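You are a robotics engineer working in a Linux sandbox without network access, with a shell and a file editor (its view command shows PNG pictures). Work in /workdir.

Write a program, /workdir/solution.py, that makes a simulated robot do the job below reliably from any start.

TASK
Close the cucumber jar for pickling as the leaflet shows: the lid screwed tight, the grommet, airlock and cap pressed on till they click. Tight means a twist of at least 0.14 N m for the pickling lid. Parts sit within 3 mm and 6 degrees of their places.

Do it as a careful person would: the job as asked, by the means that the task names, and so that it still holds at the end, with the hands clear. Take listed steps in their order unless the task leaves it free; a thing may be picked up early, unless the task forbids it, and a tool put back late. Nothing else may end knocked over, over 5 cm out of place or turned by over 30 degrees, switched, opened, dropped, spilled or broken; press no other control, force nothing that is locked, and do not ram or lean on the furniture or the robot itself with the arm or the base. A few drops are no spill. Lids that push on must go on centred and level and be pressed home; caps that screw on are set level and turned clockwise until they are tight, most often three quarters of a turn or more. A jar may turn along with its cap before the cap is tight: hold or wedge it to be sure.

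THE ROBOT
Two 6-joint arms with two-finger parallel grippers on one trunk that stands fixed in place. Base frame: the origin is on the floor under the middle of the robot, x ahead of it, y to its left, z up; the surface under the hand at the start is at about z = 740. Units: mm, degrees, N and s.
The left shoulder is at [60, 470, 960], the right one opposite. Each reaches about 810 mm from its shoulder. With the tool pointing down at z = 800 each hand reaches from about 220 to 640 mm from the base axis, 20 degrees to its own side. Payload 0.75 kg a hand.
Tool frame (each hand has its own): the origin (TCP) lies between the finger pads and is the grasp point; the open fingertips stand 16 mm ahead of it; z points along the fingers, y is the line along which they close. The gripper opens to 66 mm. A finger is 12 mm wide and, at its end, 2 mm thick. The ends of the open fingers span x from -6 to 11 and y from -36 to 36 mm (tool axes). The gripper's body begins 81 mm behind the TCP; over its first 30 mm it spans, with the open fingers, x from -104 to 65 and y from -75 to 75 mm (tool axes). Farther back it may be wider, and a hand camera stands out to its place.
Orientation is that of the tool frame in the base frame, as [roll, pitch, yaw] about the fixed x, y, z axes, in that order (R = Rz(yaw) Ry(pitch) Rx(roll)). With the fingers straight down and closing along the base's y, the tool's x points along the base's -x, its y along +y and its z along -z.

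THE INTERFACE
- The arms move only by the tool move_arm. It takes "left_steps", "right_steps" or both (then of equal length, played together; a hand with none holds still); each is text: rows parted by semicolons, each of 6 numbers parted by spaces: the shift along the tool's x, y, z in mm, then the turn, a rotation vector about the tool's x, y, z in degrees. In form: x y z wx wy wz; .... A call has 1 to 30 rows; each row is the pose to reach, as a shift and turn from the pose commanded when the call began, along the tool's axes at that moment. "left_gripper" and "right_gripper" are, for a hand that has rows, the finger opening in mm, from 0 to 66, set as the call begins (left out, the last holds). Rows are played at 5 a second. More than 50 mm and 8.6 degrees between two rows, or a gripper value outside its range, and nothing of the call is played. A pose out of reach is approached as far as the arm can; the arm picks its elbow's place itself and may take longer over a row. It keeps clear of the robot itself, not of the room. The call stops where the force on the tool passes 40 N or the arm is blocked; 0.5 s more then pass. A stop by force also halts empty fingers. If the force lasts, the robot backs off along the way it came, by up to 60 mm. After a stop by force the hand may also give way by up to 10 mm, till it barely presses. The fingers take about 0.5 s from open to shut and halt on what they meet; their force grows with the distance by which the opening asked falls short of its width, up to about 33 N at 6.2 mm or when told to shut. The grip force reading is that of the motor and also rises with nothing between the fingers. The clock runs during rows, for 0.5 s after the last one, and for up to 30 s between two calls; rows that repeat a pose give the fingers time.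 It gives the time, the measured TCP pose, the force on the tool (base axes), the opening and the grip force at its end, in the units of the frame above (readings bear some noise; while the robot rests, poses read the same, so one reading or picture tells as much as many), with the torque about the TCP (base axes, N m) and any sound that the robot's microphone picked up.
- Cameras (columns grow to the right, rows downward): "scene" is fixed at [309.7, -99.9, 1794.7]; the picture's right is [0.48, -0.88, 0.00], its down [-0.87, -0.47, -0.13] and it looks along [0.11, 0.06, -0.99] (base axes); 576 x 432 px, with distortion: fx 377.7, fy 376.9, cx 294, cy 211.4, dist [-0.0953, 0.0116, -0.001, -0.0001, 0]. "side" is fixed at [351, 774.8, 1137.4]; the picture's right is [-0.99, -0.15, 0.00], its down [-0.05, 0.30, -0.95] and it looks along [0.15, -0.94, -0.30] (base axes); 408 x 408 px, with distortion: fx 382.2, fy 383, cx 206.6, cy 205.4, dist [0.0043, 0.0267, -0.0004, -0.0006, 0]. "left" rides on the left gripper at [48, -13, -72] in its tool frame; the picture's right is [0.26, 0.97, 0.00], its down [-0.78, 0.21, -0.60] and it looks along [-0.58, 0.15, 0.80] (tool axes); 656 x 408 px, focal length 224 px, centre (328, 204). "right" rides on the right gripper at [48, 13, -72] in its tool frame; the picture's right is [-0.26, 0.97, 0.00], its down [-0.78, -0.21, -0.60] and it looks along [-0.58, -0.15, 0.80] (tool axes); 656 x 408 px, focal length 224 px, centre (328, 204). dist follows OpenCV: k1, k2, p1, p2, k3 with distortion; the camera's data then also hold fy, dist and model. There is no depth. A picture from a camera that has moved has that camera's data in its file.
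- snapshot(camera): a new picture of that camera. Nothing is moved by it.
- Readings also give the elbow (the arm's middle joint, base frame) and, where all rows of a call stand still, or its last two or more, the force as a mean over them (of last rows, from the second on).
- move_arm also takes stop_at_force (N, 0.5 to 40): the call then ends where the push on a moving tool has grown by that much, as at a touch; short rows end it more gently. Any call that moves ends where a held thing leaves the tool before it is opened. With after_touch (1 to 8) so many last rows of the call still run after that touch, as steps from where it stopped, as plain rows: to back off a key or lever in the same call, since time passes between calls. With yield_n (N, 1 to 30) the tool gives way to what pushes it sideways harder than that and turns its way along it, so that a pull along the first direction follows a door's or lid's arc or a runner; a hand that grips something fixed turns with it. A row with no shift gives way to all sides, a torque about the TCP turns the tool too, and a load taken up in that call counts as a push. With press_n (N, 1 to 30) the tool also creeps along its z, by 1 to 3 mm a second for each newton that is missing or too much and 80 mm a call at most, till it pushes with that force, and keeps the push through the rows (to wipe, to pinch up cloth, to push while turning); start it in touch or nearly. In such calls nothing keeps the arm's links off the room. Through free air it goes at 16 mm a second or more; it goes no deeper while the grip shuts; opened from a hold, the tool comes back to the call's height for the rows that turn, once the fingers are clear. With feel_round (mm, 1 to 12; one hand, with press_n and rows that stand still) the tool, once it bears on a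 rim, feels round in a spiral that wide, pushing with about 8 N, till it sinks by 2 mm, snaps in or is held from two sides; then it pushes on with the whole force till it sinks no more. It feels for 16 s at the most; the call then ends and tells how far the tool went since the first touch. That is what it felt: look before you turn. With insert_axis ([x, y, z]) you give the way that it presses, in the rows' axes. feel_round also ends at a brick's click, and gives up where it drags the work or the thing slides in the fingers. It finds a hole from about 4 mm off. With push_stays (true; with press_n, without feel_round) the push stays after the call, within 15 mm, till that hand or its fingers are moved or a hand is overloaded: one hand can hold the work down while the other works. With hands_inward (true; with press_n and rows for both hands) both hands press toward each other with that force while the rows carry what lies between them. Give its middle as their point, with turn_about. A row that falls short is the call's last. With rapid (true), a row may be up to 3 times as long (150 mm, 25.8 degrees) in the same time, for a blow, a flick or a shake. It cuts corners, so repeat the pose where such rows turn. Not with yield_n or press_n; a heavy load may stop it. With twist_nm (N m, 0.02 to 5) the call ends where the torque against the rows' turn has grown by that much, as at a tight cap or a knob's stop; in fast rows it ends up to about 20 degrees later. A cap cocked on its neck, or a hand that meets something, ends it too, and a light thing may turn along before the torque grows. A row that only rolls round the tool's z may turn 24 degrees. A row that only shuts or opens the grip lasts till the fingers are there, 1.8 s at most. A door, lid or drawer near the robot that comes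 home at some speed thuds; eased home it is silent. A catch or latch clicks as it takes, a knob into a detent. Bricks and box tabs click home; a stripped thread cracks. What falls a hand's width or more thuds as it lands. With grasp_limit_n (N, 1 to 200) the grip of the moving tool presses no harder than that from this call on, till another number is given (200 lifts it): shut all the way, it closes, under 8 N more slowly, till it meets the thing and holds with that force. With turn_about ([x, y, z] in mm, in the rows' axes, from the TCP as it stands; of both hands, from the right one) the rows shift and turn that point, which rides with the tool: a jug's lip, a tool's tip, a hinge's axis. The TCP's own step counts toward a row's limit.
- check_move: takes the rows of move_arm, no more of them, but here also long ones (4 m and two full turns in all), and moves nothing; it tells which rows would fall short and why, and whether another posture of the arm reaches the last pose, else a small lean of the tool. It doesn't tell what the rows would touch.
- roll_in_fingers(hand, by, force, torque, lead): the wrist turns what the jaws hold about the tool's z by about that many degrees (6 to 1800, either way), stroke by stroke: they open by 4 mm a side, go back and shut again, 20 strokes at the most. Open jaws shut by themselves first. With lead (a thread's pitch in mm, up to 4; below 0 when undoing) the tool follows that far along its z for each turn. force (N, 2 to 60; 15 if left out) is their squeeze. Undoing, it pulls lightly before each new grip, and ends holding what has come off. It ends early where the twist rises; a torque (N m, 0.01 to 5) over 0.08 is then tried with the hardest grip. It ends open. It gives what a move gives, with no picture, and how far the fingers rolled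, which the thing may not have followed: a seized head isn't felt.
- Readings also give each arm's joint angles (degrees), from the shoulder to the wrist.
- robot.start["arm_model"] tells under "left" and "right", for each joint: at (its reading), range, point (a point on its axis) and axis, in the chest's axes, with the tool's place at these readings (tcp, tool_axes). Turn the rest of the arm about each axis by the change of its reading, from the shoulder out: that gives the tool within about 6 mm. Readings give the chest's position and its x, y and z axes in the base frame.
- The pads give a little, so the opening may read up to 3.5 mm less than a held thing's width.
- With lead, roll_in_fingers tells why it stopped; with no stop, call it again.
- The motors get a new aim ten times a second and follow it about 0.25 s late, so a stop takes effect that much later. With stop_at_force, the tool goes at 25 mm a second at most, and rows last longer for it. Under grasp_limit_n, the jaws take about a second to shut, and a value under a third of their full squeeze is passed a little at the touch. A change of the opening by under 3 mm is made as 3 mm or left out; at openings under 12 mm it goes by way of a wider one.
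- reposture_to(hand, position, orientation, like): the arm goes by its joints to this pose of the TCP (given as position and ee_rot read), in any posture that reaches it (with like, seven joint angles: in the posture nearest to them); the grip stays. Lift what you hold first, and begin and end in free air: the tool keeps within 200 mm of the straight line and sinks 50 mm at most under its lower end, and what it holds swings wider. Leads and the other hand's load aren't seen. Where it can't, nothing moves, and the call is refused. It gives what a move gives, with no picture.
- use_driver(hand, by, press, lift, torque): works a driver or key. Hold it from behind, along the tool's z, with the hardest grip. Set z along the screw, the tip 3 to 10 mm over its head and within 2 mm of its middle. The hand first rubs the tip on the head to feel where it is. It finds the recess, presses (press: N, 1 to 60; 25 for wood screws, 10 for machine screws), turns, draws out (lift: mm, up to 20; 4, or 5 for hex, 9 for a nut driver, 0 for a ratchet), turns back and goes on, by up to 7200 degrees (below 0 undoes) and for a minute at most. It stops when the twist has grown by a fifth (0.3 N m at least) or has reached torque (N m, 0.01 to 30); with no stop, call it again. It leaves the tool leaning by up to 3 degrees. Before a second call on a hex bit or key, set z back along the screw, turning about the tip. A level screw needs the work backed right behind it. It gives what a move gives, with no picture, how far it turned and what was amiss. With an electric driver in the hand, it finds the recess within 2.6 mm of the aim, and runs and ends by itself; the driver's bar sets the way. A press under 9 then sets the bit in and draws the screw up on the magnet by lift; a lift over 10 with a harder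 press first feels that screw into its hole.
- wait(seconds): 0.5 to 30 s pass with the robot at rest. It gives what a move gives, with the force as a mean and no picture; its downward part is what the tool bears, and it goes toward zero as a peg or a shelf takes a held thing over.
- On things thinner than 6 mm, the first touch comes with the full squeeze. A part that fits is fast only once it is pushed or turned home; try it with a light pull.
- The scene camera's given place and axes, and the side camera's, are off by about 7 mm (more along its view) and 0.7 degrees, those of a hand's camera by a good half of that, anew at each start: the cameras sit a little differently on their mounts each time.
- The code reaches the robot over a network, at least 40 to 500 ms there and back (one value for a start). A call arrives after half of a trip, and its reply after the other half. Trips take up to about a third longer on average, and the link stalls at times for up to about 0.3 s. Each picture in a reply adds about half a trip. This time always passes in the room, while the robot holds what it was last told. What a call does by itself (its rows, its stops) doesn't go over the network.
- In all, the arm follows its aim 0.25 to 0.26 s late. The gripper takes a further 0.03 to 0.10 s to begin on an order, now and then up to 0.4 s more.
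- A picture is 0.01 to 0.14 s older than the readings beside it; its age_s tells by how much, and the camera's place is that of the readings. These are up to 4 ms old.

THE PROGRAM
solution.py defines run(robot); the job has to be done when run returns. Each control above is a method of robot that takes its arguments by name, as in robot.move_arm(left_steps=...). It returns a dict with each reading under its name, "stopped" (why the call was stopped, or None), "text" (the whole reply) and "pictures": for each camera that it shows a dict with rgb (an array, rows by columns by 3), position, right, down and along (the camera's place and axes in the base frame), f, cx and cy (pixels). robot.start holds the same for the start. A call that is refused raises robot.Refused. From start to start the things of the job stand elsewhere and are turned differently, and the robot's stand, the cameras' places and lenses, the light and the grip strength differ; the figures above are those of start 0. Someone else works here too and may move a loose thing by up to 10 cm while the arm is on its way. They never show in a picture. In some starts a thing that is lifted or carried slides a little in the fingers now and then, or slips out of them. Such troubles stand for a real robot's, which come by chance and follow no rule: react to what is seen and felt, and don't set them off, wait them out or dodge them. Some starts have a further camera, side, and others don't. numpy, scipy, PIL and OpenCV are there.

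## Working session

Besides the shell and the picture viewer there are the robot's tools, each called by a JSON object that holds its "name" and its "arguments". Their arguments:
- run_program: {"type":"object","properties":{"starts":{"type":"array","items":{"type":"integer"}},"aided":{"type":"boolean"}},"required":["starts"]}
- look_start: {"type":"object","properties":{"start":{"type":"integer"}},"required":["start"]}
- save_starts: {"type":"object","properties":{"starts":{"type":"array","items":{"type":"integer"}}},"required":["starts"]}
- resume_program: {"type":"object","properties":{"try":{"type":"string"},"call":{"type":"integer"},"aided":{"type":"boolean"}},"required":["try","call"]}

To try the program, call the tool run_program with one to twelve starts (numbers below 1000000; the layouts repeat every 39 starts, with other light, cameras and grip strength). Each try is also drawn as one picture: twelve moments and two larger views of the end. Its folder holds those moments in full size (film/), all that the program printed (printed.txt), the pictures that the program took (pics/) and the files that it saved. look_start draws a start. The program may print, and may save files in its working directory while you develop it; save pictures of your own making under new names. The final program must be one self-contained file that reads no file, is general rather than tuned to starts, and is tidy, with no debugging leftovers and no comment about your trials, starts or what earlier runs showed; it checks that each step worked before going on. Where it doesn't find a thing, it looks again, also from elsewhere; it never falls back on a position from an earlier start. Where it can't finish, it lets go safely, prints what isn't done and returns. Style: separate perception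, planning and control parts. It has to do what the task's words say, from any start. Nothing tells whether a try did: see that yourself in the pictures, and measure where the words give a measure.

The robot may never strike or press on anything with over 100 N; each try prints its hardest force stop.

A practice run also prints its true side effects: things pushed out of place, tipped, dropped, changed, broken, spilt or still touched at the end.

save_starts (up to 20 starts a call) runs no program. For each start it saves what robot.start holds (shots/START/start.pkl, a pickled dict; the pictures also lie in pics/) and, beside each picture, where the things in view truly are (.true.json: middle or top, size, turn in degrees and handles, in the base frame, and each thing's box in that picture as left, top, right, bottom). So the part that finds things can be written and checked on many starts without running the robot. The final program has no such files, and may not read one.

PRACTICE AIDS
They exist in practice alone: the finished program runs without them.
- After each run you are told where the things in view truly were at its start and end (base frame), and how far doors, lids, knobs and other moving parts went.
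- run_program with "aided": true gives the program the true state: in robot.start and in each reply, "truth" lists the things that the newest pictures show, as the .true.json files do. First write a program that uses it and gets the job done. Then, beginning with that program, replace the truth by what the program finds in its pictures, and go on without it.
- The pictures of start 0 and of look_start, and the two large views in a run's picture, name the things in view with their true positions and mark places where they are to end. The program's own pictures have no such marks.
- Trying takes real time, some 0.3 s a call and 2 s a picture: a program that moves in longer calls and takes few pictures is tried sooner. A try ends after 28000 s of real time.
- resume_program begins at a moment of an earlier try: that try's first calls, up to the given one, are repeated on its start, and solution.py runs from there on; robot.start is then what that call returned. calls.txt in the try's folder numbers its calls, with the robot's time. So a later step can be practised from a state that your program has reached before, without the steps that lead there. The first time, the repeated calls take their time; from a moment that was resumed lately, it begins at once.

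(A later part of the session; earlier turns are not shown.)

```bash
cd /workdir && cat dev/src/45_skills.py
```

```text
# Poses of the left hand for looking round: TCP, heading, tilt and sideways lean.
SURVEY = (((260, 200, 1060), 0, -5, 0), ((430, 190, 1050), 25, -12, -14),
          ((440, 300, 1040), 10, -6, 14), ((380, 400, 1050), 85, 12, 10),
          ((290, 300, 1070), 55, -15, -14))
PARKED = ((300, 540, 1110), 10, 0, 0)
MID_TABLE = np.array([380.0, 0.0, 0.0])


def posture(side, tcp, heading, tilt, lean, lift=0.0):
    s = SIDES[side]
    axes = hand_axes(s * heading, tilt) @ about(0, s * lean)
    return arm_joints(side, np.array(tcp) * [1.0, -s, 1.0] + lift * UP, axes)


class Skills:
    """Looking, carrying and feeling, with one arm at a time while the other one is parked."""

    def __init__(self, robot):
        self.body, self.world = Body(robot), World()
        self.planner, self.rig = Planner(self.world), self.world.rig
        self.views = {}            # the newest view of each camera
        self.working = None        # the arm that is not parked
        self.hold = None           # the stance in which a part is held

    # ---- Moving

    @property
    def arm(self):
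        return self.body.arms[self.working]

    def load_of(self, side):
        """The part in a hand, in its tool frame."""
        return self.hold.held if self.hold and self.hold.side == side else None

    @property
    def load(self):
        return self.load_of(self.working)

    def tool(self):
        return self.rig.tool(self.working, self.arm.q)

    def feel(self):
        """Checks after a move that the load is still held and that the arm has met nothing."""
        if self.hold and self.body.arms[self.hold.side].opening < self.hold.grip.radius:
            side = self.hold.side
            lost = self.hold.held.carried(*self.rig.tool(side, self.body.arms[side].q))
            self.hold = None
            if not self.world.over_jar(lost):
                self.world.put(table_poses(lost.shape, lost.shape.leans, lost.middle)[0])
            raise Trouble(f"the {lost.shape.name} has slipped out of the fingers")
        if self.body.leaning:
            raise Trouble("the arm has touched something")

    def go(self, side, q, opening=None):
        """Moves an arm on a clear way to these joint angles; an empty hand takes this opening."""
        if side != self.working:
            self.park()
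        self.working = side
        opening = None if self.load else opening
        width = max(opening or 0, self.arm.opening)
        self.body.travel({side: self.planner.route(side, self.arm.q, q, width, self.load)}, opening)
        self.feel()

    def park(self):
        if self.working:
            self.go(self.working, posture(self.working, *PARKED))
        self.working = None

    def slide(self, stance, thing, end):
        """Moves the tool straight up or down to a height over its stance on a thing."""
        start = self.offset(stance, thing, stance.pinch)[2]
        rises = np.linspace(start, end, int(abs(end - start) / 20) + 2)[1:]
        self.body.travel({stance.side: self.planner.joints(stance, thing, rises)})
        self.feel()

    def back_off(self):
        """Takes the working hand up and away from whatever it is at, empty fingers opened."""
        if not self.working:
            return
        self.body.relax(self.working)
        if not self.load and self.arm.squeeze > 1.5:
            self.body.grip(self.working, min(self.arm.opening + 12, WIDE_OPEN))
        tcp, axes = self.tool()
        for way in (UP, -axes[:, 2]):
            path = self.rig.joints(self.working, tcp + np.outer([20, 40, 60], way), axes)
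            if np.isfinite(awkwardness(path)).all() and np.abs(path - self.arm.q).max() < 40:
                self.body.travel({self.working: path})
                return

    def offset(self, stance, thing, point):
        """How far a point of the tool is from where the stance on the thing has it."""
        return -self.body.miss(stance.side, self.planner.joints(stance, thing), point)

    def step(self, stance, thing, point, height, **options):
        """One short move of a point of the tool toward a height over its place."""
        self.body.nudge(stance.side, self.planner.joints(stance, thing, height), point, **options)
        self.feel()
        return self.offset(stance, thing, point)

    def centre(self, stance, thing, point, height):
        for _ in range(8):
            if level_length(self.offset(stance, thing, point)) < 0.7:
                return
            self.step(stance, thing, point, height)

    def feel_down(self, stance, thing, point, lowest, gate=-np.inf):
        """Lowers a point of the tool toward its place; tells whether it came to bear on something.

        The gate is the height of a narrow opening: there it is centred anew and goes in gently.
        """
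        offset, free, patience = self.offset(stance, thing, point), self.arm.force[2], 6
        for _ in range(40):
            height = offset[2]
            if height < lowest:
                break
            gap = height - gate
            if -1 < gap < 6 and level_length(offset) > 1 and patience:
                stride, patience = min(0.4, gap - 2), patience - 1
            else:
                stride = np.clip((min(gap, height) if gap > -4 else height) - 4.5, 3.5, 12)
            offset = self.step(stance, thing, point, max(height - stride, lowest - 1.5))
            stuck = height - offset[2] < 0.5 * stride
            if self.body.slipping or self.arm.force[2] > max(free, 1) + (2.5 if stuck else 6):
                return True
            if not stuck or stride < 1:
                free = max(free, self.arm.force[2])
        return False

    # ---- Looking

    def view(self, camera):
        self.views[camera] = self.rig.aim(self.body.picture(camera))
        return self.views[camera]

    def survey(self):
        """Looks round with both hands, calibrates the arms and finds what is on the table."""
        world, views = self.world, []
        for lift in (0.0, 50.0):
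            for pose in SURVEY + (PARKED,):
                self.body.travel({side: [posture(side, *pose, lift)] for side in SIDES})
                views += map(self.body.picture, ["scene"] if pose is PARKED else SIDES)
            world.hands = [side for side in SIDES if not dazzled(taken_by(side, views))]
            views = [view for view in views if view.camera in world.hands + ["scene"]]
            if world.calibrate(views):
                break
        else:
            raise Trouble("too few parts are in sight to calibrate the cameras")
        self.views = {view.camera: view for view in views}
        for shape in (JAR,) + PARTS:
            if shape not in world.things:
                if thing := world.search(table_poses(shape, shape.leans[:1]), views):
                    world.put(thing)
        found = find_leaflet(self.views["scene"], world.others()), find_block(views, world.others())
        world.obstacles = list(filter(None, found))

    def sweep(self, poses, views):
        """Yields where a part in one of these poses seems to be, from more and more places."""
        if views and (thing := self.world.search(poses, views)):
            yield thing
        sides = [side for side in self.world.hands if not self.load_of(side)]
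        for side, pose in product(sorted(sides, key=lambda side: side != self.working), SURVEY):
            options = np.array([posture(side, *pose, lift) for lift in (0.0, 40.0, 80.0)])
            options = options[np.isfinite(awkwardness(options))]
            options = options[self.planner.clearance(side, options, WIDE_OPEN) > 25]
            if len(options):
                self.go(side, options[0], WIDE_OPEN)
                views = views + [self.view(side)]
                if len(views) > 1 and (thing := self.world.search(poses, views)):
                    yield thing
        self.park()
        if thing := self.world.search(poses, [self.view("scene")] + views):
            yield thing

    def look(self, thing, side=None, q=None, opening=None, slants=HIGH):
        """A view of a thing from a hand near these joint angles, or near where it is."""
        side, q = side or self.working, self.arm.q if q is None else q
        load = self.load_of(side)
        width = self.body.arms[side].opening if load or not opening else opening
        q = self.planner.outlook(self.views[side], q, thing, width, load, slants)
        self.go(side, q, opening)
        return self.view(side)

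    def look_down(self, thing):
        """A view of a thing from straight above, from an empty hand if one gets there."""
        top = max(other.hull()[..., 2].max() for other in [thing, *self.world.others()]
                  if level_length(other.middle - thing.middle) < 60)
        options = []
        for side, inward in product(self.world.hands, (0.0, 0.2, 0.4, 0.7)):
            load = self.load_of(side)
            height = top + 70 + (load.shape.height / 2 if load else 0)
            point = (1 - inward) * thing.middle * LEVEL + inward * MID_TABLE + height * UP
            cost, q = self.planner.over(side, point, load)
            cost += 3 * (side != self.working) + 15 * bool(load) + 60 * inward
            options.append((cost, side, q))
        cost, side, q = min(options, key=lambda option: option[0])
        if not np.isfinite(cost):
            raise Trouble(f"neither hand gets over the {thing.shape.name}")
        return self.look(thing, side, q, WIDE_OPEN, STEEP)

    def measure(self, shape, view):
        """Finds a part on the table anew in a close view, which also refines the calibration."""
        world, known = self.world, self.world.things[shape]
        fits = world.fit_either_way([view], known, spread_of(4, 1, 0, 4 * known.lying), 0.15)
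        if not (fits and (fit := fits[0]).good):
            return False
        if np.linalg.norm(fit.thing.foot - known.foot) > 3:
            world.put(fit.thing)
        world.sight(view, list(world.marks), 1.5)
        world.adjust([view])
        known = world.things[shape] if shape in world.marks else fit.thing
        fit = world.fit(view, known, spread_of(2, 0.5, 0, 2 * known.lying))
        if fit and fit.good:
            world.things[shape] = fit.thing
        return True

    def track(self, view, doubt=3.0, shape=None):
        """Finds the jar anew in a view, by its anchor or this part.

        Tells whether that was seen, or gives None where too much of it is hidden to tell.
        """
        known = self.world.things[shape or self.world.anchor]
        fit = self.world.fit(view, known, spread_of(doubt, 0.7), self.load)
        if not (fit and fit.good):
            return False if fit and fit.visible > 0.4 else None
        hazy = known.shape is JAR and self.load
        if not hazy or level_length(fit.thing.foot - known.foot) > 4:
            self.world.move_stack(fit.thing)
        return True

    def find_jar(self):
        """Looks at the jar from above, after searching the table for it if it has been moved."""
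        world = self.world
        if JAR in world.things and self.track(self.look_down(world.things[world.anchor]), 4):
            return
        shape = LID if LID in world.stack else JAR
        height = world.things[LID].foot[2] if shape is LID else TABLE_Z
        for thing in self.sweep([Thing(shape, height * UP)], []):
            world.move_stack(thing)
            if self.track(self.look_down(world.things[world.anchor]), 5):
                return
        raise Trouble("the jar is nowhere to be seen")

    def find(self, shape):
        """Finds a part on the table however it lies, looking first where it last was."""
        world = self.world
        views = [self.look_down(world.things[shape])] if shape in world.things else []
        for thing in self.sweep(table_poses(shape, shape.leans), views):
            world.put(thing)
            close = [self.look_down(thing), self.look(thing, slants=OBLIQUE)]
            if thing := world.identify(thing, close):
                world.put(thing)
                return
        world.remove(shape)
        raise Trouble(f"the {shape.name} is nowhere to be seen")

    def watch_load(self, view, closely=False):
        """Looks at the part in hand and takes note if it has slid between the fingers.

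        Only a close watch heeds small shifts, and a part that the grip has put out of shape.
        """
        tcp, axes = self.tool()
        expected = self.load.carried(tcp, axes)
        squashed = max(2 * self.hold.grip.radius - self.arm.opening - 1, 0)
        if expected.shape is GROMMET and not closely:
            return

        def fitted(doubt):
            pinch = tcp + axes @ self.hold.pinch
            return fit_outline(view, expected, spread_in_grip(expected, pinch, axes[:, 1], doubt))

        still = fitted(0.4)
        moved = still if still.support > 0.88 else max(fitted(2.0), fitted(6.0), key=Fit.merit)
        slid = (np.linalg.norm(moved.thing.foot - expected.foot) > 2 + squashed
                or angle_between(moved.thing.axis, expected.axis) > 3 + squashed)
        if slid and moved.good and moved.support > max(0.72, still.support + 0.1):
            self.hold = replace(self.hold, held=moved.thing.seen_from(tcp, axes))
        elif closely and still.support > 0.7:
            self.hold = replace(self.hold, held=still.thing.seen_from(tcp, axes))
        elif still.support < 0.45 and still.visible > 0.3 and expected.shape is not GROMMET:
            raise Trouble(f"the {expected.shape.name} is no longer in the fingers as it was taken")

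    # ---- Handling

    def close_on(self, stance, thing):
        grip = stance.grip
        for _ in range(5):
            offset = self.step(stance, thing, stance.pinch, 0.0, height_weight=1.5)
            if np.linalg.norm(offset) < 1.5 or self.arm.force[2] > 10:
                break
        if np.linalg.norm(offset) > 5:
            raise Trouble(f"the fingers do not get round the {thing.shape.name}")
        self.body.grip(stance.side, 0, 4 if grip.force > 8 else 9, grasp_limit_n=grip.force)
        give = 11 if thing.shape is GROMMET else 7
        if not -give < self.arm.opening - 2 * grip.radius < 2.5:
            raise Trouble(f"the fingers did not close on the {thing.shape.name}")

    def grasp(self, stance, thing):
        """Shuts the fingers on a part, which then counts as held and centred between them."""
        self.close_on(stance, thing)
        held, height = thing.seen_from(*self.tool()), stance.grip.height
        axis = unit(held.axis * [1, 0, 1])
        held = Thing(thing.shape, held.at(height) * [1, 0, 1] - height * axis, axis)
        self.hold = replace(stance, held=held)
        self.world.remove(thing.shape)

    def pick(self, stance):
        """Takes a part from where it lies and lifts it."""
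        shape, side, world = stance.held.shape, stance.side, self.world
        known = world.things[shape]
        hover = self.planner.joints(stance, known, HOVER)
        view = self.look(known, side, hover, stance.grip.opening)
        seen, thing = self.measure(shape, view), world.things[shape]
        if (not seen or level_length(thing.middle - known.middle) > 20
                or angle_between(thing.axis, known.axis) > 20):
            raise Trouble(f"the {shape.name} is not where it was")
        hover = self.planner.joints(stance, thing, HOVER)
        if not np.abs(hover - self.arm.q).max() < 2:
            self.go(side, hover)
        self.slide(stance, thing, 7)
        fit = world.fit(self.view(side), thing, spread_of(1.5, 0.7, 0, 1.5 * thing.lying))
        if not (fit and fit.good):
            raise Trouble(f"the {shape.name} is not between the fingers")
        self.grasp(stance, fit.thing)
        self.slide(stance, fit.thing, HOVER)
        self.watch_load(self.view(side))

    def let_go(self, stance, thing, rise):
        """Opens the fingers from a part that rests in this pose, and takes the hand up."""
        self.hold = None
        self.body.grip(stance.side, stance.grip.opening)
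        if self.arm.opening < stance.grip.opening - 4:
            self.body.grip(stance.side, stance.grip.opening, 4)
        if self.arm.opening < stance.grip.opening - 4:     # wedged in an opening
            self.body.grip(stance.side, max(self.arm.opening - 4, 0))
        self.world.put(thing)
        self.slide(stance, thing, rise)

    def set_down(self, rest, doubt=0.0):
        """Leaves the part in hand on the table; doubt is how much lower it may hang than known."""
        rise = max(HOVER, doubt + 25)
        stance = self.planner.headed(self.hold, rest, rise)
        if not np.isfinite(stance.cost):
            raise Trouble(f"the {rest.shape.name} cannot be set down there")
        self.go(stance.side, self.planner.joints(stance, rest, rise))
        self.slide(stance, rest, doubt + 6)
        self.feel_down(stance, rest, stance.pinch, -5.0)
        self.body.relax(stance.side)
        self.let_go(stance, rest.moved(self.offset(stance, rest, stance.pinch) * LEVEL), rise)

    def put_aside(self):
        """Sets the part in hand down wherever that is easiest, however it hangs in the fingers."""
        shape = self.hold.held.shape
        doubt = 0.8 * shape.height
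        rests = self.planner.rests(shape, lying=True)
        if not rests:
            raise Trouble(f"there is no room to set the {shape.name} down")
        costs = [self.planner.headed(self.hold, rest, doubt + 25).cost + 50 * rest.lying
                 for rest in rests]
        self.set_down(rests[np.argmin(costs)], doubt)
```

```bash
cd /workdir && cat dev/src/40_control.py; cat dev/src/15_parts.py
```

```text
# =============================================================================================
# Control: moving the soft arms
# =============================================================================================

JOINT_STIFFNESS = np.array([1.4, 4.4, 4.1, 1.5, 2.0, 1.0])         # N m per degree
JOINT_FRICTION = np.array([0.22, 0.68, 0.38, 0.06, 0.06, 0.22])    # in degrees of command
ROW_SHIFT, ROW_TURN, MOST_ROWS = 45.0, 8.0, 30
SETTLING_TIME = 0.3            # pictures lag, and an arm still sways when its move ends


def gravity_lead(q):
    """How far the command has to lead the joints to bear the arm's weight."""
    upper, fore = np.sin(np.radians([q[1] + 11.0, q[1] + q[2]]))
    return np.array([0.0, -1.15 * upper - 0.45 * fore, -0.35 * fore, 0.0, -0.25, 0.0])


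def push_lead(side, q, push, point):
    """How far the command has to lead for a point of the tool to push straight down."""
    return -push * np.degrees(arm_jacobian(side, q, point)[2]) / 1000 / JOINT_STIFFNESS


def row_lengths(side, path):
    """How many rows of the greatest length it takes from each point of a joint path to the next."""
    _, _, tcp, axes = arm_chain(side, path)
    shift = np.linalg.norm(np.diff(tcp, axis=0), axis=1)
    swing = np.linalg.norm(rotvec_of(axes[1:] @ np.swapaxes(axes[:-1], 1, 2)), axis=1)
    return np.maximum(shift / ROW_SHIFT, swing / ROW_TURN) + 1e-9


def interpolated(path, marks, at):
    """The joint angles at some marks, of a path whose points have the given marks."""
    return np.column_stack([np.interp(at, marks, joint) for joint in np.transpose(path)])


def in_reach(path):
    if not np.isfinite(path).all():
        raise Trouble("a pose is out of reach")


class Arm:
    """One arm's readings, and the joint angles that it is thought to be commanded to."""

    def __init__(self, side, reply):
        self.side = side
        self.read(reply)
        self.mounts = []           # where each picture put the camera in the tool frame
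        self.bias = np.zeros(6)    # the lead that is needed beyond gravity_lead
        self.restart()

    def restart(self):
        """At the start and after a stop, the arm is commanded to stay where it is."""
        self.command = self.holding(self.q)
        self.drag = np.zeros(6)    # how far each joint's friction is taken up, from -1 to 1

    def read(self, reply):
        axes = Rotation.from_euler("xyz", reply[self.side + "_ee_rot"], degrees=True).as_matrix()
        self.q = arm_joints(self.side, np.array(reply[self.side + "_position"], float), axes)
        self.opening = reply[self.side + "_grip_width"]
        self.squeeze = reply[self.side + "_grip_force"]
        self.force = np.array(reply.get(self.side + "_mean force", reply[self.side + "_ft_force"]))
        self.torque = np.array(reply[self.side + "_torque"], float)

    def read_view(self, view):
        """A picture brings no readings, but its camera's given pose tells the joint angles."""
        axes = view.given_axes @ hand_camera(self.side)[1].T
        self.mounts.append((view.given_place - arm_chain(self.side, self.q)[2]) @ axes)
        tcp = view.given_place - axes @ np.median(self.mounts, axis=0)
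        self.q = arm_joints(self.side, tcp, axes)
        view.q, view.opening = self.q, self.opening

    def holding(self, q):
        """The command under which the joints rest at q without any strain."""
        return q + gravity_lead(q) + self.bias

    def learn_bias(self):
        self.bias += 0.5 * (self.command - JOINT_FRICTION * self.drag - self.holding(self.q))

    def steps(self, commands):
        """The rows that take the command through these joint angles; they then count as sent."""
        _, _, tcp, axes = arm_chain(self.side, np.vstack([self.command, commands]))
        rows = np.hstack([(tcp[1:] - tcp[0]) @ axes[0], rotvec_of(axes[0].T @ axes[1:])])
        for change in np.diff(np.vstack([self.command, commands]), axis=0):
            self.drag = np.clip(self.drag + change / JOINT_FRICTION, -1, 1)
        self.command = np.array(commands[-1])
        return "; ".join(" ".join(f"{value:.3f}" for value in row) for row in rows)

    def commands_along(self, path, push=0.0, point=(0.0, 0.0, 0.0)):
        """Commands for a joint path, led by what weight, friction and a push will hold back."""
        commands = []
        for before, q in zip([self.q, *path], path):
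            lead = push_lead(self.side, q, push, point)
            way = np.tanh((q - before + np.clip(lead, -0.3, 0.3)) / 0.2)
            commands.append(self.holding(q) + lead + JOINT_FRICTION * way)
        return commands


class Body:
    """The robot's two arms, its cameras and its microphone."""

    def __init__(self, robot):
        self.robot = robot
        self.arms = {side: Arm(side, robot.start) for side in SIDES}
        self.clicks = 0            # how many fits were heard to snap in and not to pop out again
        self.leaning = False       # whether an arm leant on something during the last move
        self.slipping = False      # whether that move ended as a held thing left its place

    def listen(self, reply):
        heard = str(reply.get("heard"))
        self.clicks += heard.count("snap") + heard.count("click") - heard.count("pop")
        return reply

    def send(self, commands, opening=None, **options):
        """Plays joint commands, given for each arm that moves; tells why they stopped, if so."""
        paths = {side: in_reach([self.arms[side].command, *commands[side]]) for side in commands}
        lengths = np.max([row_lengths(side, path) for side, path in paths.items()], axis=0)
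        marks = np.concatenate([row + np.linspace(0, 1, int(length / 1.04) + 2)[1:]
                                for row, length in enumerate(lengths)])
        self.leaning = False
        for batch in np.array_split(marks, (len(marks) - 1) // MOST_ROWS + 1):
            for side, path in paths.items():
                rows = interpolated(path, np.arange(len(path)), batch)
                options[side + "_steps"] = self.arms[side].steps(rows)
                if opening is not None:
                    options[side + "_gripper"] = float(opening)
            reply = self.listen(self.robot.move_arm(**options))
            self.leaning |= "leant on" in reply["text"]
            self.slipping = "left the tool" in str(reply["stopped"])
            for arm in self.arms.values():
                arm.read(reply)
            if reply["stopped"]:
                for side in paths:
                    self.arms[side].restart()
                return reply["stopped"]
        return None

    def travel(self, paths, opening=None):
        """Moves one arm or both through free air along joint paths, easing into the end."""
        fine, marks = {}, {}
        for side, path in paths.items():
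            corners = [self.arms[side].command, *self.arms[side].commands_along(in_reach(path))]
            fine[side] = np.vstack([np.linspace(a, b, 40) for a, b in zip(corners, corners[1:])])
            marks[side] = np.r_[0.0, np.cumsum(row_lengths(side, fine[side]))]
        length = max(0.3, *(each[-1] for each in marks.values()))
        rows = int(np.ceil(length + 0.6))
        shares = np.r_[np.linspace(0, 1 - min(0.25 / length, 0.4), rows + 1)[1:], 1.0]
        stopped = self.send({side: interpolated(fine[side], marks[side], shares * marks[side][-1])
                             for side in paths}, opening)
        if stopped:
            raise Trouble(f"the arm did not get there: {stopped}")
        for side in paths:
            self.arms[side].learn_bias()

    def bear(self, side, path, push, point, **options):
        """Follows a fine joint path while a point of the tool pushes straight down."""
        arm = self.arms[side]
        commands = arm.commands_along(in_reach(path), push, point)
        return self.send({side: [(arm.command + commands[0]) / 2, *commands]}, **options)

    def relax(self, side):
        """Takes all strain off the joints where they stand."""
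        arm = self.arms[side]
        self.send({side: np.linspace(arm.command, arm.holding(arm.q), 4)[1:]})

    def grip(self, side, opening, rows=2, **options):
        self.send({side: [self.arms[side].command] * rows}, opening, **options)

    def miss(self, side, goal, point):
        """How far a point of the tool is from where it would be at the goal's joint angles."""
        _, _, tcp, axes = arm_chain(side, in_reach([goal, self.arms[side].q]))
        return np.subtract(*(tcp + axes @ point))

    def nudge(self, side, goal, point, height_weight=0.7):
        """Moves a point of the tool a short way to its goal, sparing joints that would reverse."""
        arm = self.arms[side]
        slope = arm_jacobian(side, arm.q, point)
        weights = np.array([2.0, 2.0, height_weight, 1.2, 1.2, 0.3])
        wanted = np.r_[self.miss(side, goal, point), slope[3:] @ (goal - arm.q)] * weights
        slope = slope * weights[:, None]
        options = []
        for used in product((0, 1), repeat=3):
            part = slope * np.r_[used, 1, 1, 1]
            change = np.linalg.solve(part.T @ part + 0.3 * np.eye(6), part.T @ wanted)
            slack = np.tanh(np.abs(change) / 0.03) * JOINT_FRICTION * (np.sign(change) - arm.drag)
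            doubt = part * (0.25 * np.abs(slack) + 0.06)
            options.append((np.sum((wanted - part @ change)**2) + np.sum(doubt**2), change + slack))
        change = min(options, key=lambda option: option[0])[1]
        rows = int(np.linalg.norm(wanted[:3] / weights[:3]) / 8) + 1
        shares = np.r_[1:rows + 1, rows] / rows
        stopped = self.send({side: arm.command + np.outer(shares, change)})
        if stopped and not self.slipping:
            raise Trouble(f"the hand has met something: {stopped}")

    def picture(self, camera):
        time.sleep(SETTLING_TIME)
        view = View(camera, self.listen(self.robot.snapshot(camera=camera))["pictures"][camera])
        if camera in SIDES:
            self.arms[camera].read_view(view)
        return view
TABLE_Z = 740.0


@dataclass(frozen=True)
class Shape:
    """A round part: its section as (radius, height) corners, and the range of its colour.

    The colour is given against the table's wood, as lowest and highest values of
    log(red / green), log(blue / green) and log(green). Rings are further circles that show
    as edges; of a clear part only they and the flanks do. Haze is how broad its contour looks.
    Leans are the angles from upright at which it can rest on the table, the usual one first.
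    """
    name: str
    profile: tuple
    colour: tuple
    rings: tuple = ()
    clear: bool = False
    haze: float = 0.0
    leans: tuple = (0,)

    @property
    def radius(self):
        return max(r for r, _ in self.profile)

    @property
    def height(self):
        return max(z for _, z in self.profile)


WOOD_COLOUR = ((-0.15, -0.2, -1.0), (0.15, 0.24, 0.5))
WHITE_COLOUR = ((-0.42, 0.26, 0.25), (-0.2, 0.55, 1.2))
JAR = Shape("jar", ((0, 0), (47, 0), (47, 125), (41.5, 148), (41.5, 165), (38, 165),
                    (38, 121), (0, 121)),
            ((-0.55, -0.25, -0.9), (-0.22, 0.24, 0.25)),
            rings=((38, 165), (41.5, 165), (43.5, 126.5)), clear=True)
PRESS = Shape("press", ((0, 0), (36, 0), (36, 3), (6.7, 3), (6.7, 36), (5, 38.5), (0, 38.5)),
              ((-1.4, -0.45, -1.0), (-0.58, 0.22, 0.7)), leans=(0, 131))
WEIGHT = Shape("weight", ((7.3, 0), (34, 0), (34, 13.3), (14.7, 13.3), (14.7, 33.7), (7.3, 33.7)),
               ((-0.9, 0.35, -0.8), (-0.45, 0.7, 0.9)), leans=(0, 133))
LID = Shape("lid", ((8.1, 0), (46.4, 0), (46.4, 17.2), (20.5, 17.2), (20.5, 35.5), (8.1, 35.5)),
            ((-0.42, 0.26, 0.1), (-0.2, 0.55, 1.2)), leans=(0, 180))
GROMMET = Shape("grommet", ((5.2, 0), (7.6, 0), (7.6, 8.2), (12.8, 8.2), (12.8, 16.5), (6.5, 16.5),
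                            (5.2, 15.1)),
                ((-0.45, 0.2, -2.6), (-0.05, 0.65, -0.6)), leans=(0, 57, 90, 180))
AIRLOCK = Shape("airlock", ((0, 0), (3.2, 0), (4.2, 2), (4.2, 17.5), (16.5, 30.5), (16.5, 92.3),
                            (14.5, 92.3), (14.5, 31.5), (0, 31.5)),
                ((-0.42, 0.22, -0.4), (-0.15, 0.52, 0.42)),
                rings=((16.8, 59.6), (16.8, 60.9)), haze=1.0, leans=(90, 180))
FLOAT = Shape("float", ((0, 0), (11.5, 0), (11.5, 39.4), (9.5, 41.6), (0, 41.6)),
              ((-0.4, -1.8, -0.7), (0.1, -0.32, 1.0)), leans=(0, 90, 180))
CAP = Shape("cap", ((0, 10), (17.7, 10), (17.7, 0), (20, 0), (20, 10.5), (18.8, 12), (0, 12)),
            ((0.22, 0.1, -1.3), (1.3, 0.6, 0.6)), leans=(0, 90, 180))
BLOCK = Shape("block", ((0, 0), (45, 0), (45, 28), (0, 28)),     # a cylinder round its corners
              ((-0.27, -0.03, 0.3), (-0.08, 0.2, 0.9)))
PARTS = (PRESS, WEIGHT, LID, GROMMET, AIRLOCK, FLOAT, CAP)


@dataclass(frozen=True)
class Thing:
    """A part in a pose: the middle of its underside and the direction of its axis."""
    shape: Shape
    foot: np.ndarray
    axis: np.ndarray = field(default_factory=UP.copy)

    def at(self, height):
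        return self.foot + height * self.axis

    @property
    def middle(self):
        return self.at(self.shape.height / 2)

    @property
    def lying(self):
        return abs(self.axis[2]) < 0.95

    @property
    def frame(self):
        """Axes round its own one that change little when it is turned a little on the table."""
        if self.lying:
            return about(2, bearing(self.axis)) @ about(1, angle_between(self.axis, UP))
        return frame_along(self.axis)

    def moved(self, shift):
        return replace(self, foot=self.foot + shift)

    def carried(self, place, axes):
        """This thing, given in a frame with that place and those axes, in the outer frame."""
        return Thing(self.shape, place + axes @ self.foot, axes @ self.axis)

    def seen_from(self, place, axes):
        return self.carried(-place @ axes, axes.T)

    def points(self, radius, height, angle):
        local = np.stack(np.broadcast_arrays(radius * np.cos(angle), radius * np.sin(angle),
                                             height), axis=-1)
        return self.foot + local @ frame_along(self.axis).T

    def hull(self, count=12):
        """Points round each corner of the section."""
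        radius, height = np.array(self.shape.profile, float).T[:, :, None]
        return self.points(radius, height, np.linspace(0, 2 * np.pi, count, endpoint=False))


def resting(shape, xy=(0.0, 0.0), axis=UP):
    """The part on the table, its middle over xy."""
    thing = Thing(shape, -axis * shape.height / 2, axis)
    return thing.moved(np.r_[xy[0], xy[1], TABLE_Z - thing.hull(72)[..., 2].min()])


def table_poses(shape, leans, xy=(0.0, 0.0), count=24):
    """The part on the table at each of these leans, in so many headings."""
    return [resting(shape, xy, about(2, heading) @ about(1, lean)[:, 2]) for lean in leans
            for heading in np.arange(count if lean % 180 else 1) * 360 / count]
```

```bash
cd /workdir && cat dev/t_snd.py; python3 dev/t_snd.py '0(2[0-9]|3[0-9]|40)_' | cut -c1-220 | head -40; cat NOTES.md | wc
```

```text
"""t_snd.py regex: the sounds of each run that has a pop, with the step and the force."""
import sys,re,os
for run in sorted(r for r in os.listdir('/workdir/runs') if re.match(sys.argv[1],r)):
    f=f'/workdir/runs/{run}/log.txt'
    if not os.path.exists(f): continue
    out=[]; step=''; phase=''
    for l in open(f):
        if 'CHECKPOINT' in l: step=l.split()[3][:4]
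        m=re.search(r' (PRESS_HOME|INSERT|LEAVE|LOWERED|INSPECT|PICK)',l)
        if m: phase=m[1][:5].lower()
        m=re.search(r"'heard': '([^']*)'",l)
        if m and m[1].replace('thud','').strip(', '):
            F=re.search(r'F \[([^\]]*)\]',l)[1].split()
            out.append(f"{l.split()[0]}:{step}/{phase} {m[1].upper()} {float(F[2]):.0f}")
    if len(sys.argv)>2 or any('POP' in o for o in out): print(run,' | '.join(out))
020_start6 227:grom/press SNAP 23 | 260:airl/lower SNAP 25 | 277:floa/pick POP 0
026_start21 194:grom/press SNAP 10 | 249:airl/lower SNAP 14 | 277:floa/lower POP -2
027_start25 250:grom/press SNAP 30 | 313:airl/lower SNAP 25 | 348:floa/leave POP -2
029_start36 184:grom/press SNAP 17 | 223:airl/lower POP 3 | 230:airl/lower SNAP 18 | 231:airl/lower SNAP 24 | 297:cap/press SNAP 14
029_start38 221:grom/press SNAP 24 | 258:airl/lower SNAP 27 | 334:cap/press SNAP, POP 23 | 335:cap/press SNAP 29
030_start40 255:grom/press SNAP 24 | 307:airl/lower SNAP 19 | 384:cap/press SNAP, POP 25 | 385:cap/press SNAP 32
030_start43 193:grom/press SNAP 13 | 229:airl/lower SNAP 14 | 313:cap/lower POP 4 | 314:cap/lower SNAP 4 | 334:cap/press SNAP 20
036_start1016 210:grom/press SNAP 24 | 295:airl/lower SNAP 26 | 296:airl/lower POP 0 | 297:airl/leave SNAP 0 | 351:cap/inser POP 5 | 352:cap/inser SNAP 0 | 366:cap/press SNAP 13
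038_start64 341:grom/press SNAP 15 | 403:airl/lower SNAP 21 | 454:cap/inser POP 4 | 455:cap/inser SNAP 6 | 485:cap/press SNAP, POP 14 | 486:cap/press SNAP 18
039_start61 252:grom/press SNAP 23 | 283:airl/lower SNAP 16 | 376:cap/press SNAP, POP 20 | 377:cap/press SNAP 25
039_start64 250:grom/press SNAP 16 | 309:airl/lower SNAP 20 | 310:airl/lower POP -2 | 325:airl/press SNAP 15 | 407:cap/press SNAP, POP 17 | 409:cap/press SNAP 21
039_start69 216:grom/press SNAP 21 | 275:airl/inser POP 2 | 285:airl/lower SNAP 18 | 308:airl/press SNAP 26 | 373:cap/press SNAP 24
039_start71 223:grom/press SNAP 26 | 265:airl/lower SNAP 24 | 352:cap/press SNAP, POP 21 | 353:cap/press SNAP 28
040_start74 259:grom/press SNAP 14 | 331:airl/lower SNAP 25 | 431:cap/press SNAP, POP 21
     78    1905   12330
```

```bash
cd /workdir && for f in $(grep -l "pop" runs/0[234]*/log.txt); do echo == $f; grep -n -B4 -A3 "pop" $f | grep -v "  off " | cut -c1-130 | head -12; done | head -150
```

```text
== runs/020_start6/log.txt
421-275 379.2   mv r 4 p [ 561.  -115.3  802.7] F [3.3 2.  4.2] tz -0.07 g 0.0 14.8  
422-275 379.2 TROUBLE the fingers did not close on the float
423-275 379.2 BACK_OFF
424-276 380.4   mv r 3 p [ 562.5 -114.3  802.9] F [-0.1  0.5  0.3] tz -0.05 g 0.0 14.5  
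425:277 381.6   mv r 2 p [ 563.6 -115.3  804.3] F [-1.8 -0.9  0.2] tz -0.05 g 12.0 0.2  {'heard': 'pop'}
426-278 383.1   mv r 4 p [ 564.2 -115.3  858.8] F [ 0.2  0.2 -2.2] tz 0.02 g 12.0 0.1  
427-278 383.1 LOCATE
428-279 384.3   mv r 3 p [ 571.3 -105.5  859.2] F [-6.4 -5.5  0.3] tz 0.04 g 65.8 0.0  
== runs/026_start21/log.txt
467-276 512.3     fit p276 float 0.98/0.78/0.69 d [ 4.3 -2.7 -0.2] 6.5 deg foot [544.2 194.8 996.7] 
468-276 512.3     fit p276 float 0.74/0.77/0.65 d [-0.  -0.3  0.8] 5.2 deg foot [539.9 197.3 997.7] 
469-276 512.3 SLID [-3.5 -0.2  3.6] 6.5 deg
470-276 512.3     fit p276 airlock 0.91/0.78/1.00 d [ 0.4 -0.6  0.8] 0.0 deg foot [544.9 194.5 918.2] 
471:277 514.6   mv l 3 p [ 535.3  201.7 1041.2] F [-5.1  3.4 -2.2] tz 0.03 g 22.2 7.9  {'heard': 'pop'}
473-278 516.0   mv l 3 p [ 536.6  201.3 1038.4] F [-3.6  2.   1.1] tz -0.01 g 22.2 8.9  
== runs/027_start25/log.txt
562-345 506.1 CENTRE
563-346 507.9   mv r 2 p [ 509.8   49.8 1027.8] F [6.2 7.2 2. ] tz -0.01 g 22.1 9.2  
565-347 513.8   mv r 2 p [ 509.8   49.4 1028.3] F [ 4.9  6.4 -0. ] tz 0.02 g 24.7 0.0  
566:348 515.2   mv r 3 p [ 507.7   49.5 1090.4] F [-5.4 -5.9 -2. ] tz 0.02 g 25.0 0.1  {'heard': 'pop'}
567-348 515.2 INSPECT
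568-349 516.5   mv r 3 p [ 500.7   39.9 1081.2] F [6.6 7.  2.6] tz 0.03 g 25.2 0.1  
569-350 516.5     fit p350 float 0.38/0.69/0.00 d [ 3.7 -0.8  6.5] 1.9 deg foot [526.4  50.6 956.5] BAD
== runs/029_start36/log.txt
362-221 330.1   mv r 2 p [392.3 -84.7 995.7] F [-1.7 -1.7 -0.1] tz -0.04 g 32.6 32.4  
364-222 331.1   mv r 2 p [392.4 -84.7 995.4] F [-1.5 -1.4  1.5] tz -0.03 g 32.6 33.0  
366:223 332.1   mv r 2 p [393.2 -84.9 994.6] F [-2.2 -2.5  3.1] tz 0.01 g 32.6 32.1  {'heard': 'pop'}
368-224 333.1   mv r 2 p [393.2 -84.6 994.6] F [-2.3 -3.1  4.6] tz -0.01 g 32.6 32.7  
== runs/029_start38/log.txt
536-330 554.8   mv r 4 p [ 421.9 -184.9 1030. ] F [ 2.8  2.5 16.3] tz 0.02 g 7.0 0.3  
537-331 556.3   mv r 4 p [ 421.8 -184.9 1030. ] F [ 2.   0.3 18.9] tz 0.0 g 7.0 0.5  
538-332 557.9   mv r 4 p [ 421.8 -184.9 1029.9] F [ 1.   0.1 20.7] tz -0.02 g 7.0 0.1  
539-333 559.5   mv r 4 p [ 421.4 -185.  1029.3] F [ 0.9 -0.8 22.7] tz 0.04 g 7.0 0.1  
540:334 561.1   mv r 4 p [ 421.8 -184.9 1028.8] F [-0.9 -0.2 23. ] tz 0.04 g 7.0 0.3  {'heard': 'snap, pop'}
541-335 562.7   mv r 4 p [ 421.9 -184.7 1028.7] F [ 1.5 -0.1 28.7] tz 0.01 g 7.0 0.2  {'heard': 'snap'}
542-336 564.1   mv r 3 p [ 421.8 -184.5 1029. ] F [2.7 2.4 3.4] tz 0.05 g 7.0 0.3  
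543-337 565.5   mv r 3 p [ 420.7 -184.2 1066.4] F [-2.9 -2.8 -2.1] tz -0.02 g 6.7 0.0  
== runs/030_start40/log.txt
640-380 551.5   mv r 4 p [ 407.2 -164.5 1031.2] F [ 2.2  1.1 15.8] tz 0.0 g 6.3 0.0  
641-381 552.9   mv r 4 p [ 407.3 -164.5 1031.1] F [-0.7  0.  19.6] tz 0.0 g 6.3 0.1  
642-382 554.3   mv r 4 p [ 407.3 -164.7 1031. ] F [ 0.   0.  21.5] tz 0.0 g 6.3 0.1  
643-383 555.7   mv r 4 p [ 406.9 -164.9 1030.6] F [-1.2 -0.1 22.4] tz 0.01 g 6.3 0.0  
644:384 557.1   mv r 4 p [ 406.9 -164.2 1029.5] F [ 1.1  1.6 24.7] tz -0.02 g 6.3 0.0  {'heard': 'snap, pop'}
645-385 558.7   mv r 4 p [ 407.2 -164.  1029.4] F [ 2.1  3.1 32.2] tz -0.01 g 6.3 0.0  {'heard': 'snap'}
646-386 559.9   mv r 3 p [ 407.  -164.4 1030.5] F [-0.9  0.   0.3] tz -0.01 g 6.3 0.0  
647-387 561.1   mv r 3 p [ 407.8 -163.7 1066.2] F [-3.9 -1.9 -1.1] tz -0.03 g 6.3 0.1  
== runs/030_start43/log.txt
534-311 418.7   mv r 2 p [ 350.8  -91.  1028.3] F [ 0.3 -1.5  1.2] tz -0.03 g 39.9 8.2  
536-312 420.1   mv r 2 p [ 350.7  -90.9 1027.4] F [ 0.1 -2.2  4. ] tz -0.03 g 39.9 8.4  
538:313 421.1   mv r 2 p [ 350.1  -90.2 1025.1] F [ 1.1 -1.3  3.7] tz -0.05 g 39.9 8.3  {'heard': 'pop'}
540-314 422.2   mv r 2 p [ 351.7  -90.5 1024.4] F [ 0.  -3.1  3.9] tz -0.02 g 39.7 7.8  {'heard': 'snap'}
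== runs/036_start1016/log.txt
503-292 396.3   mv l 4 p [505.2 -76.  988.6] F [ 1.2 -2.  19.7] tz -0.02 g 33.0 32.1  
504-293 397.7   mv l 4 p [505.3 -75.9 988.5] F [ 0.   0.1 21.9] tz 0.04 g 33.0 32.5  
505-294 399.2   mv l 4 p [505.  -76.  988.3] F [ 1.4 -0.9 25.5] tz -0.02 g 33.0 32.8  
506-295 400.6   mv l 4 p [505.  -75.8 987.6] F [ 3.2 -3.3 26.5] tz -0.06 g 33.0 32.2  {'heard': 'snap'}
507:296 401.8   mv l 3 p [504.4 -76.2 987.1] F [ 4.3 -5.   0.1] tz -0.02 g 33.0 31.9  {'heard': 'pop'}
508-296 401.8 LEAVE
509-297 403.0   mv l 2 p [504.1 -75.6 985.3] F [ 4.5 -5.7  0.3] tz 0.04 g 48.9 0.0  {'heard': 'snap'}
510-298 404.3   mv l 3 p [ 508.7  -77.4 1045. ] F [-5.   6.4 -1.8] tz 0.01 g 48.9 0.0  
--
602-349 472.0   mv r 2 p [ 504.5  -76.3 1028.4] F [4.6 3.8 0.5] tz -0.03 g 39.3 7.5  
604-350 473.0   mv r 2 p [ 504.7  -76.9 1026.7] F [6.  5.8 3.1] tz 0.02 g 39.3 7.5  
606:351 474.0   mv r 2 p [ 504.1  -77.5 1026.7] F [4.6 4.2 4.6] tz -0.03 g 39.3 8.9  {'heard': 'pop'}
== runs/038_start64/log.txt
735-452 658.9   mv r 2 p [ 511.    48.3 1029.8] F [-2.1 -1.8 -0.7] tz 0.02 g 39.2 9.2  
737-453 659.8   mv r 2 p [ 512.    49.6 1030. ] F [2.  1.4 2.5] tz -0.06 g 39.2 9.3  
739:454 660.8   mv r 2 p [ 513.4   49.1 1026.7] F [5.2 5.2 3.7] tz 0.03 g 39.2 9.5  {'heard': 'pop'}
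741-455 661.8   mv r 2 p [ 511.6   48.2 1026.7] F [4.  5.2 5.5] tz -0.03 g 39.2 9.5  {'heard': 'snap'}
--
788-483 695.3   mv l 2 p [ 521.4   66.1 1024.3] F [ 4.5 -3.6  5.7] tz -0.01 g 5.6 0.8  
790-484 696.7   mv l 4 p [ 521.5   66.3 1024.3] F [-3.2  4.1 10.1] tz -0.06 g 5.6 0.2  
791:485 698.0   mv l 4 p [ 521.7   66.4 1023. ] F [-0.3  1.9 14.3] tz -0.08 g 5.6 0.1  {'heard': 'snap, pop'}
792-486 699.4   mv l 4 p [ 521.4   66.8 1022.8] F [ 2.2 -0.7 18.5] tz -0.02 g 5.6 0.1  {'heard': 'snap'}
793-487 700.6   mv l 3 p [ 521.2   66.6 1022.7] F [ 1.  -0.4  3.3] tz -0.05 g 5.6 0.1  
794-488 701.8   mv l 3 p [ 520.6   67.5 1056.4] F [-5.6  5.7 -2.8] tz 0.03 g 5.6 0.0  
== runs/039_start61/log.txt
607-373 603.1   mv r 4 p [ 359.2 -216.2 1032.6] F [-1.6 -1.2 13.3] tz -0.01 g 6.5 0.2  
608-374 604.6   mv r 4 p [ 359.3 -216.1 1032.5] F [-1.2 -1.4 18.1] tz -0.02 g 6.5 0.2  
609-375 606.1   mv r 4 p [ 359.3 -216.2 1032.5] F [-1.2 -0.1 20.6] tz -0.01 g 6.5 0.4  
610:376 607.6   mv r 4 p [ 358.8 -216.6 1031.6] F [-3.  -1.9 19.6] tz 0.04 g 6.5 0.3  {'heard': 'snap, pop'}
611-377 609.1   mv r 4 p [ 358.8 -216.6 1031.6] F [-0.3 -1.3 24.8] tz -0.03 g 6.5 0.3  {'heard': 'snap'}
612-378 610.3   mv r 3 p [ 358.6 -216.7 1031.4] F [0.7 0.6 2.5] tz 0.05 g 6.5 0.6  
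613-379 611.6   mv r 3 p [ 358.5 -215.8 1063.8] F [-0.4 -1.3 -1.1] tz 0.0 g 6.2 0.1  
== runs/039_start64/log.txt
489-306 432.6   mv r 4 p [512.9  49.8 996.6] F [ 2.   1.4 10.8] tz 0.03 g 32.7 33.1  
490-307 433.9   mv r 4 p [512.7  49.7 996.4] F [ 1.5  1.7 13.9] tz 0.0 g 32.7 33.3  
491-308 435.3   mv r 4 p [512.7  49.7 996.2] F [ 3.4  4.7 18.4] tz -0.03 g 32.7 33.0  
492-309 436.7   mv r 4 p [512.1  49.8 995.6] F [ 4.   6.8 20.5] tz -0.02 g 32.7 33.4  {'heard': 'snap'}
493:310 437.9   mv r 3 p [512.5  49.7 997.1] F [-1.7 -1.5 -1.9] tz 0.06 g 32.7 33.2  {'heard': 'pop'}
494-310 437.9 LEAVE
495-311 439.0   mv r 2 p [513.8  48.9 998.2] F [ 0.5 -0.1 -0.1] tz -0.02 g 48.7 0.0  
496-312 440.2   mv r 3 p [ 515.1   50.4 1048.8] F [-0.6  0.  -2.3] tz 0.02 g 48.7 0.1  
--
650-405 569.4   mv l 2 p [ 522.5   66.8 1023.8] F [ 4.1 -3.6  8.5] tz 0.03 g 6.3 0.1  
652-406 570.8   mv l 4 p [ 523.    66.5 1023.8] F [-3.9  4.2 11. ] tz -0.01 g 6.3 0.0  
653:407 572.2   mv l 4 p [ 522.6   67.  1022.5] F [ 1.2 -0.7 17.2] tz -0.05 g 6.3 0.1  {'heard': 'snap, pop'}
== runs/039_start69/log.txt
443-273 441.7   mv l 2 p [ 270.3 -147.6  995.2] F [ 3.8 -9.1  0.8] tz -0.02 g 31.5 33.1  
445-274 442.8   mv l 2 p [ 270.2 -147.6  995. ] F [ 3.8 -7.7  0.8] tz 0.0 g 31.5 32.8  
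447:275 443.9   mv l 2 p [ 270.1 -147.3  994.7] F [ 2.2 -6.9  2.4] tz 0.0 g 31.5 33.6  {'heard': 'pop'}
449-276 445.0   mv l 2 p [ 270.4 -146.8  994.8] F [ 3.1 -6.4  2.5] tz -0.07 g 31.5 33.1  
== runs/039_start71/log.txt
583-348 499.8   mv r 4 p [ 475.   -43.8 1029.1] F [-1.  -1.7 13.6] tz 0.01 g 5.7 0.1  
584-349 501.3   mv r 4 p [ 475.2  -43.6 1028.9] F [ 2.9  2.6 18.2] tz -0.01 g 5.7 0.1  
585-350 502.7   mv r 4 p [ 475.   -43.8 1029. ] F [-2.3 -2.2 18.2] tz -0.01 g 5.7 0.1  
586-351 504.1   mv r 4 p [ 475.2  -43.7 1028.7] F [ 1.3  1.  22.4] tz 0.04 g 5.7 0.0  
587:352 505.6   mv r 4 p [ 475.6  -44.  1027.8] F [-1.7 -2.2 21. ] tz 0.0 g 5.7 0.1  {'heard': 'snap, pop'}
588-353 507.0   mv r 4 p [ 475.8  -44.  1027.7] F [ 1.5  0.8 28.1] tz 0.06 g 5.7 0.1  {'heard': 'snap'}
589-354 508.2   mv r 3 p [ 474.9  -43.5 1028.5] F [-3.2 -2.8 -3. ] tz -0.02 g 5.7 0.0  
590-355 509.5   mv r 3 p [ 474.4  -45.4 1065.6] F [-5.6 -5.1 -4.2] tz -0.05 g 5.7 0.2  
== runs/040_start74/log.txt
731-428 751.5   mv r 4 p [ 471.2 -104.2 1034.7] F [ 2.   1.8 11.6] tz 0.0 g 4.6 0.0  
732-429 753.1   mv r 4 p [ 471.7 -104.4 1034.5] F [ 2.8  2.4 16.2] tz 0.0 g 4.6 0.1  
733-430 754.7   mv r 4 p [ 471.6 -104.6 1034.2] F [ 1.5  0.2 16.9] tz 0.02 g 4.6 0.1  
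734:431 756.3   mv r 4 p [ 471.6 -104.5 1033.1] F [ 3.1  2.7 20.6] tz 0.0 g 5.0 0.2  {'heard': 'snap, pop'}
735-432 757.9   mv r 4 p [ 470.6 -105.3 1033.2] F [-1.9 -2.3 18.8] tz -0.05 g 5.0 0.5  
736-433 759.8   mv r 4 p [ 471.7 -104.7 1033.1] F [ 1.8  2.6 26.8] tz 0.02 g 5.0 0.1  
737-434 761.4   mv r 4 p [ 471.7 -104.7 1033. ] F [ 1.8  1.4 28.8] tz 0.01 g 5.0 0.5  
```

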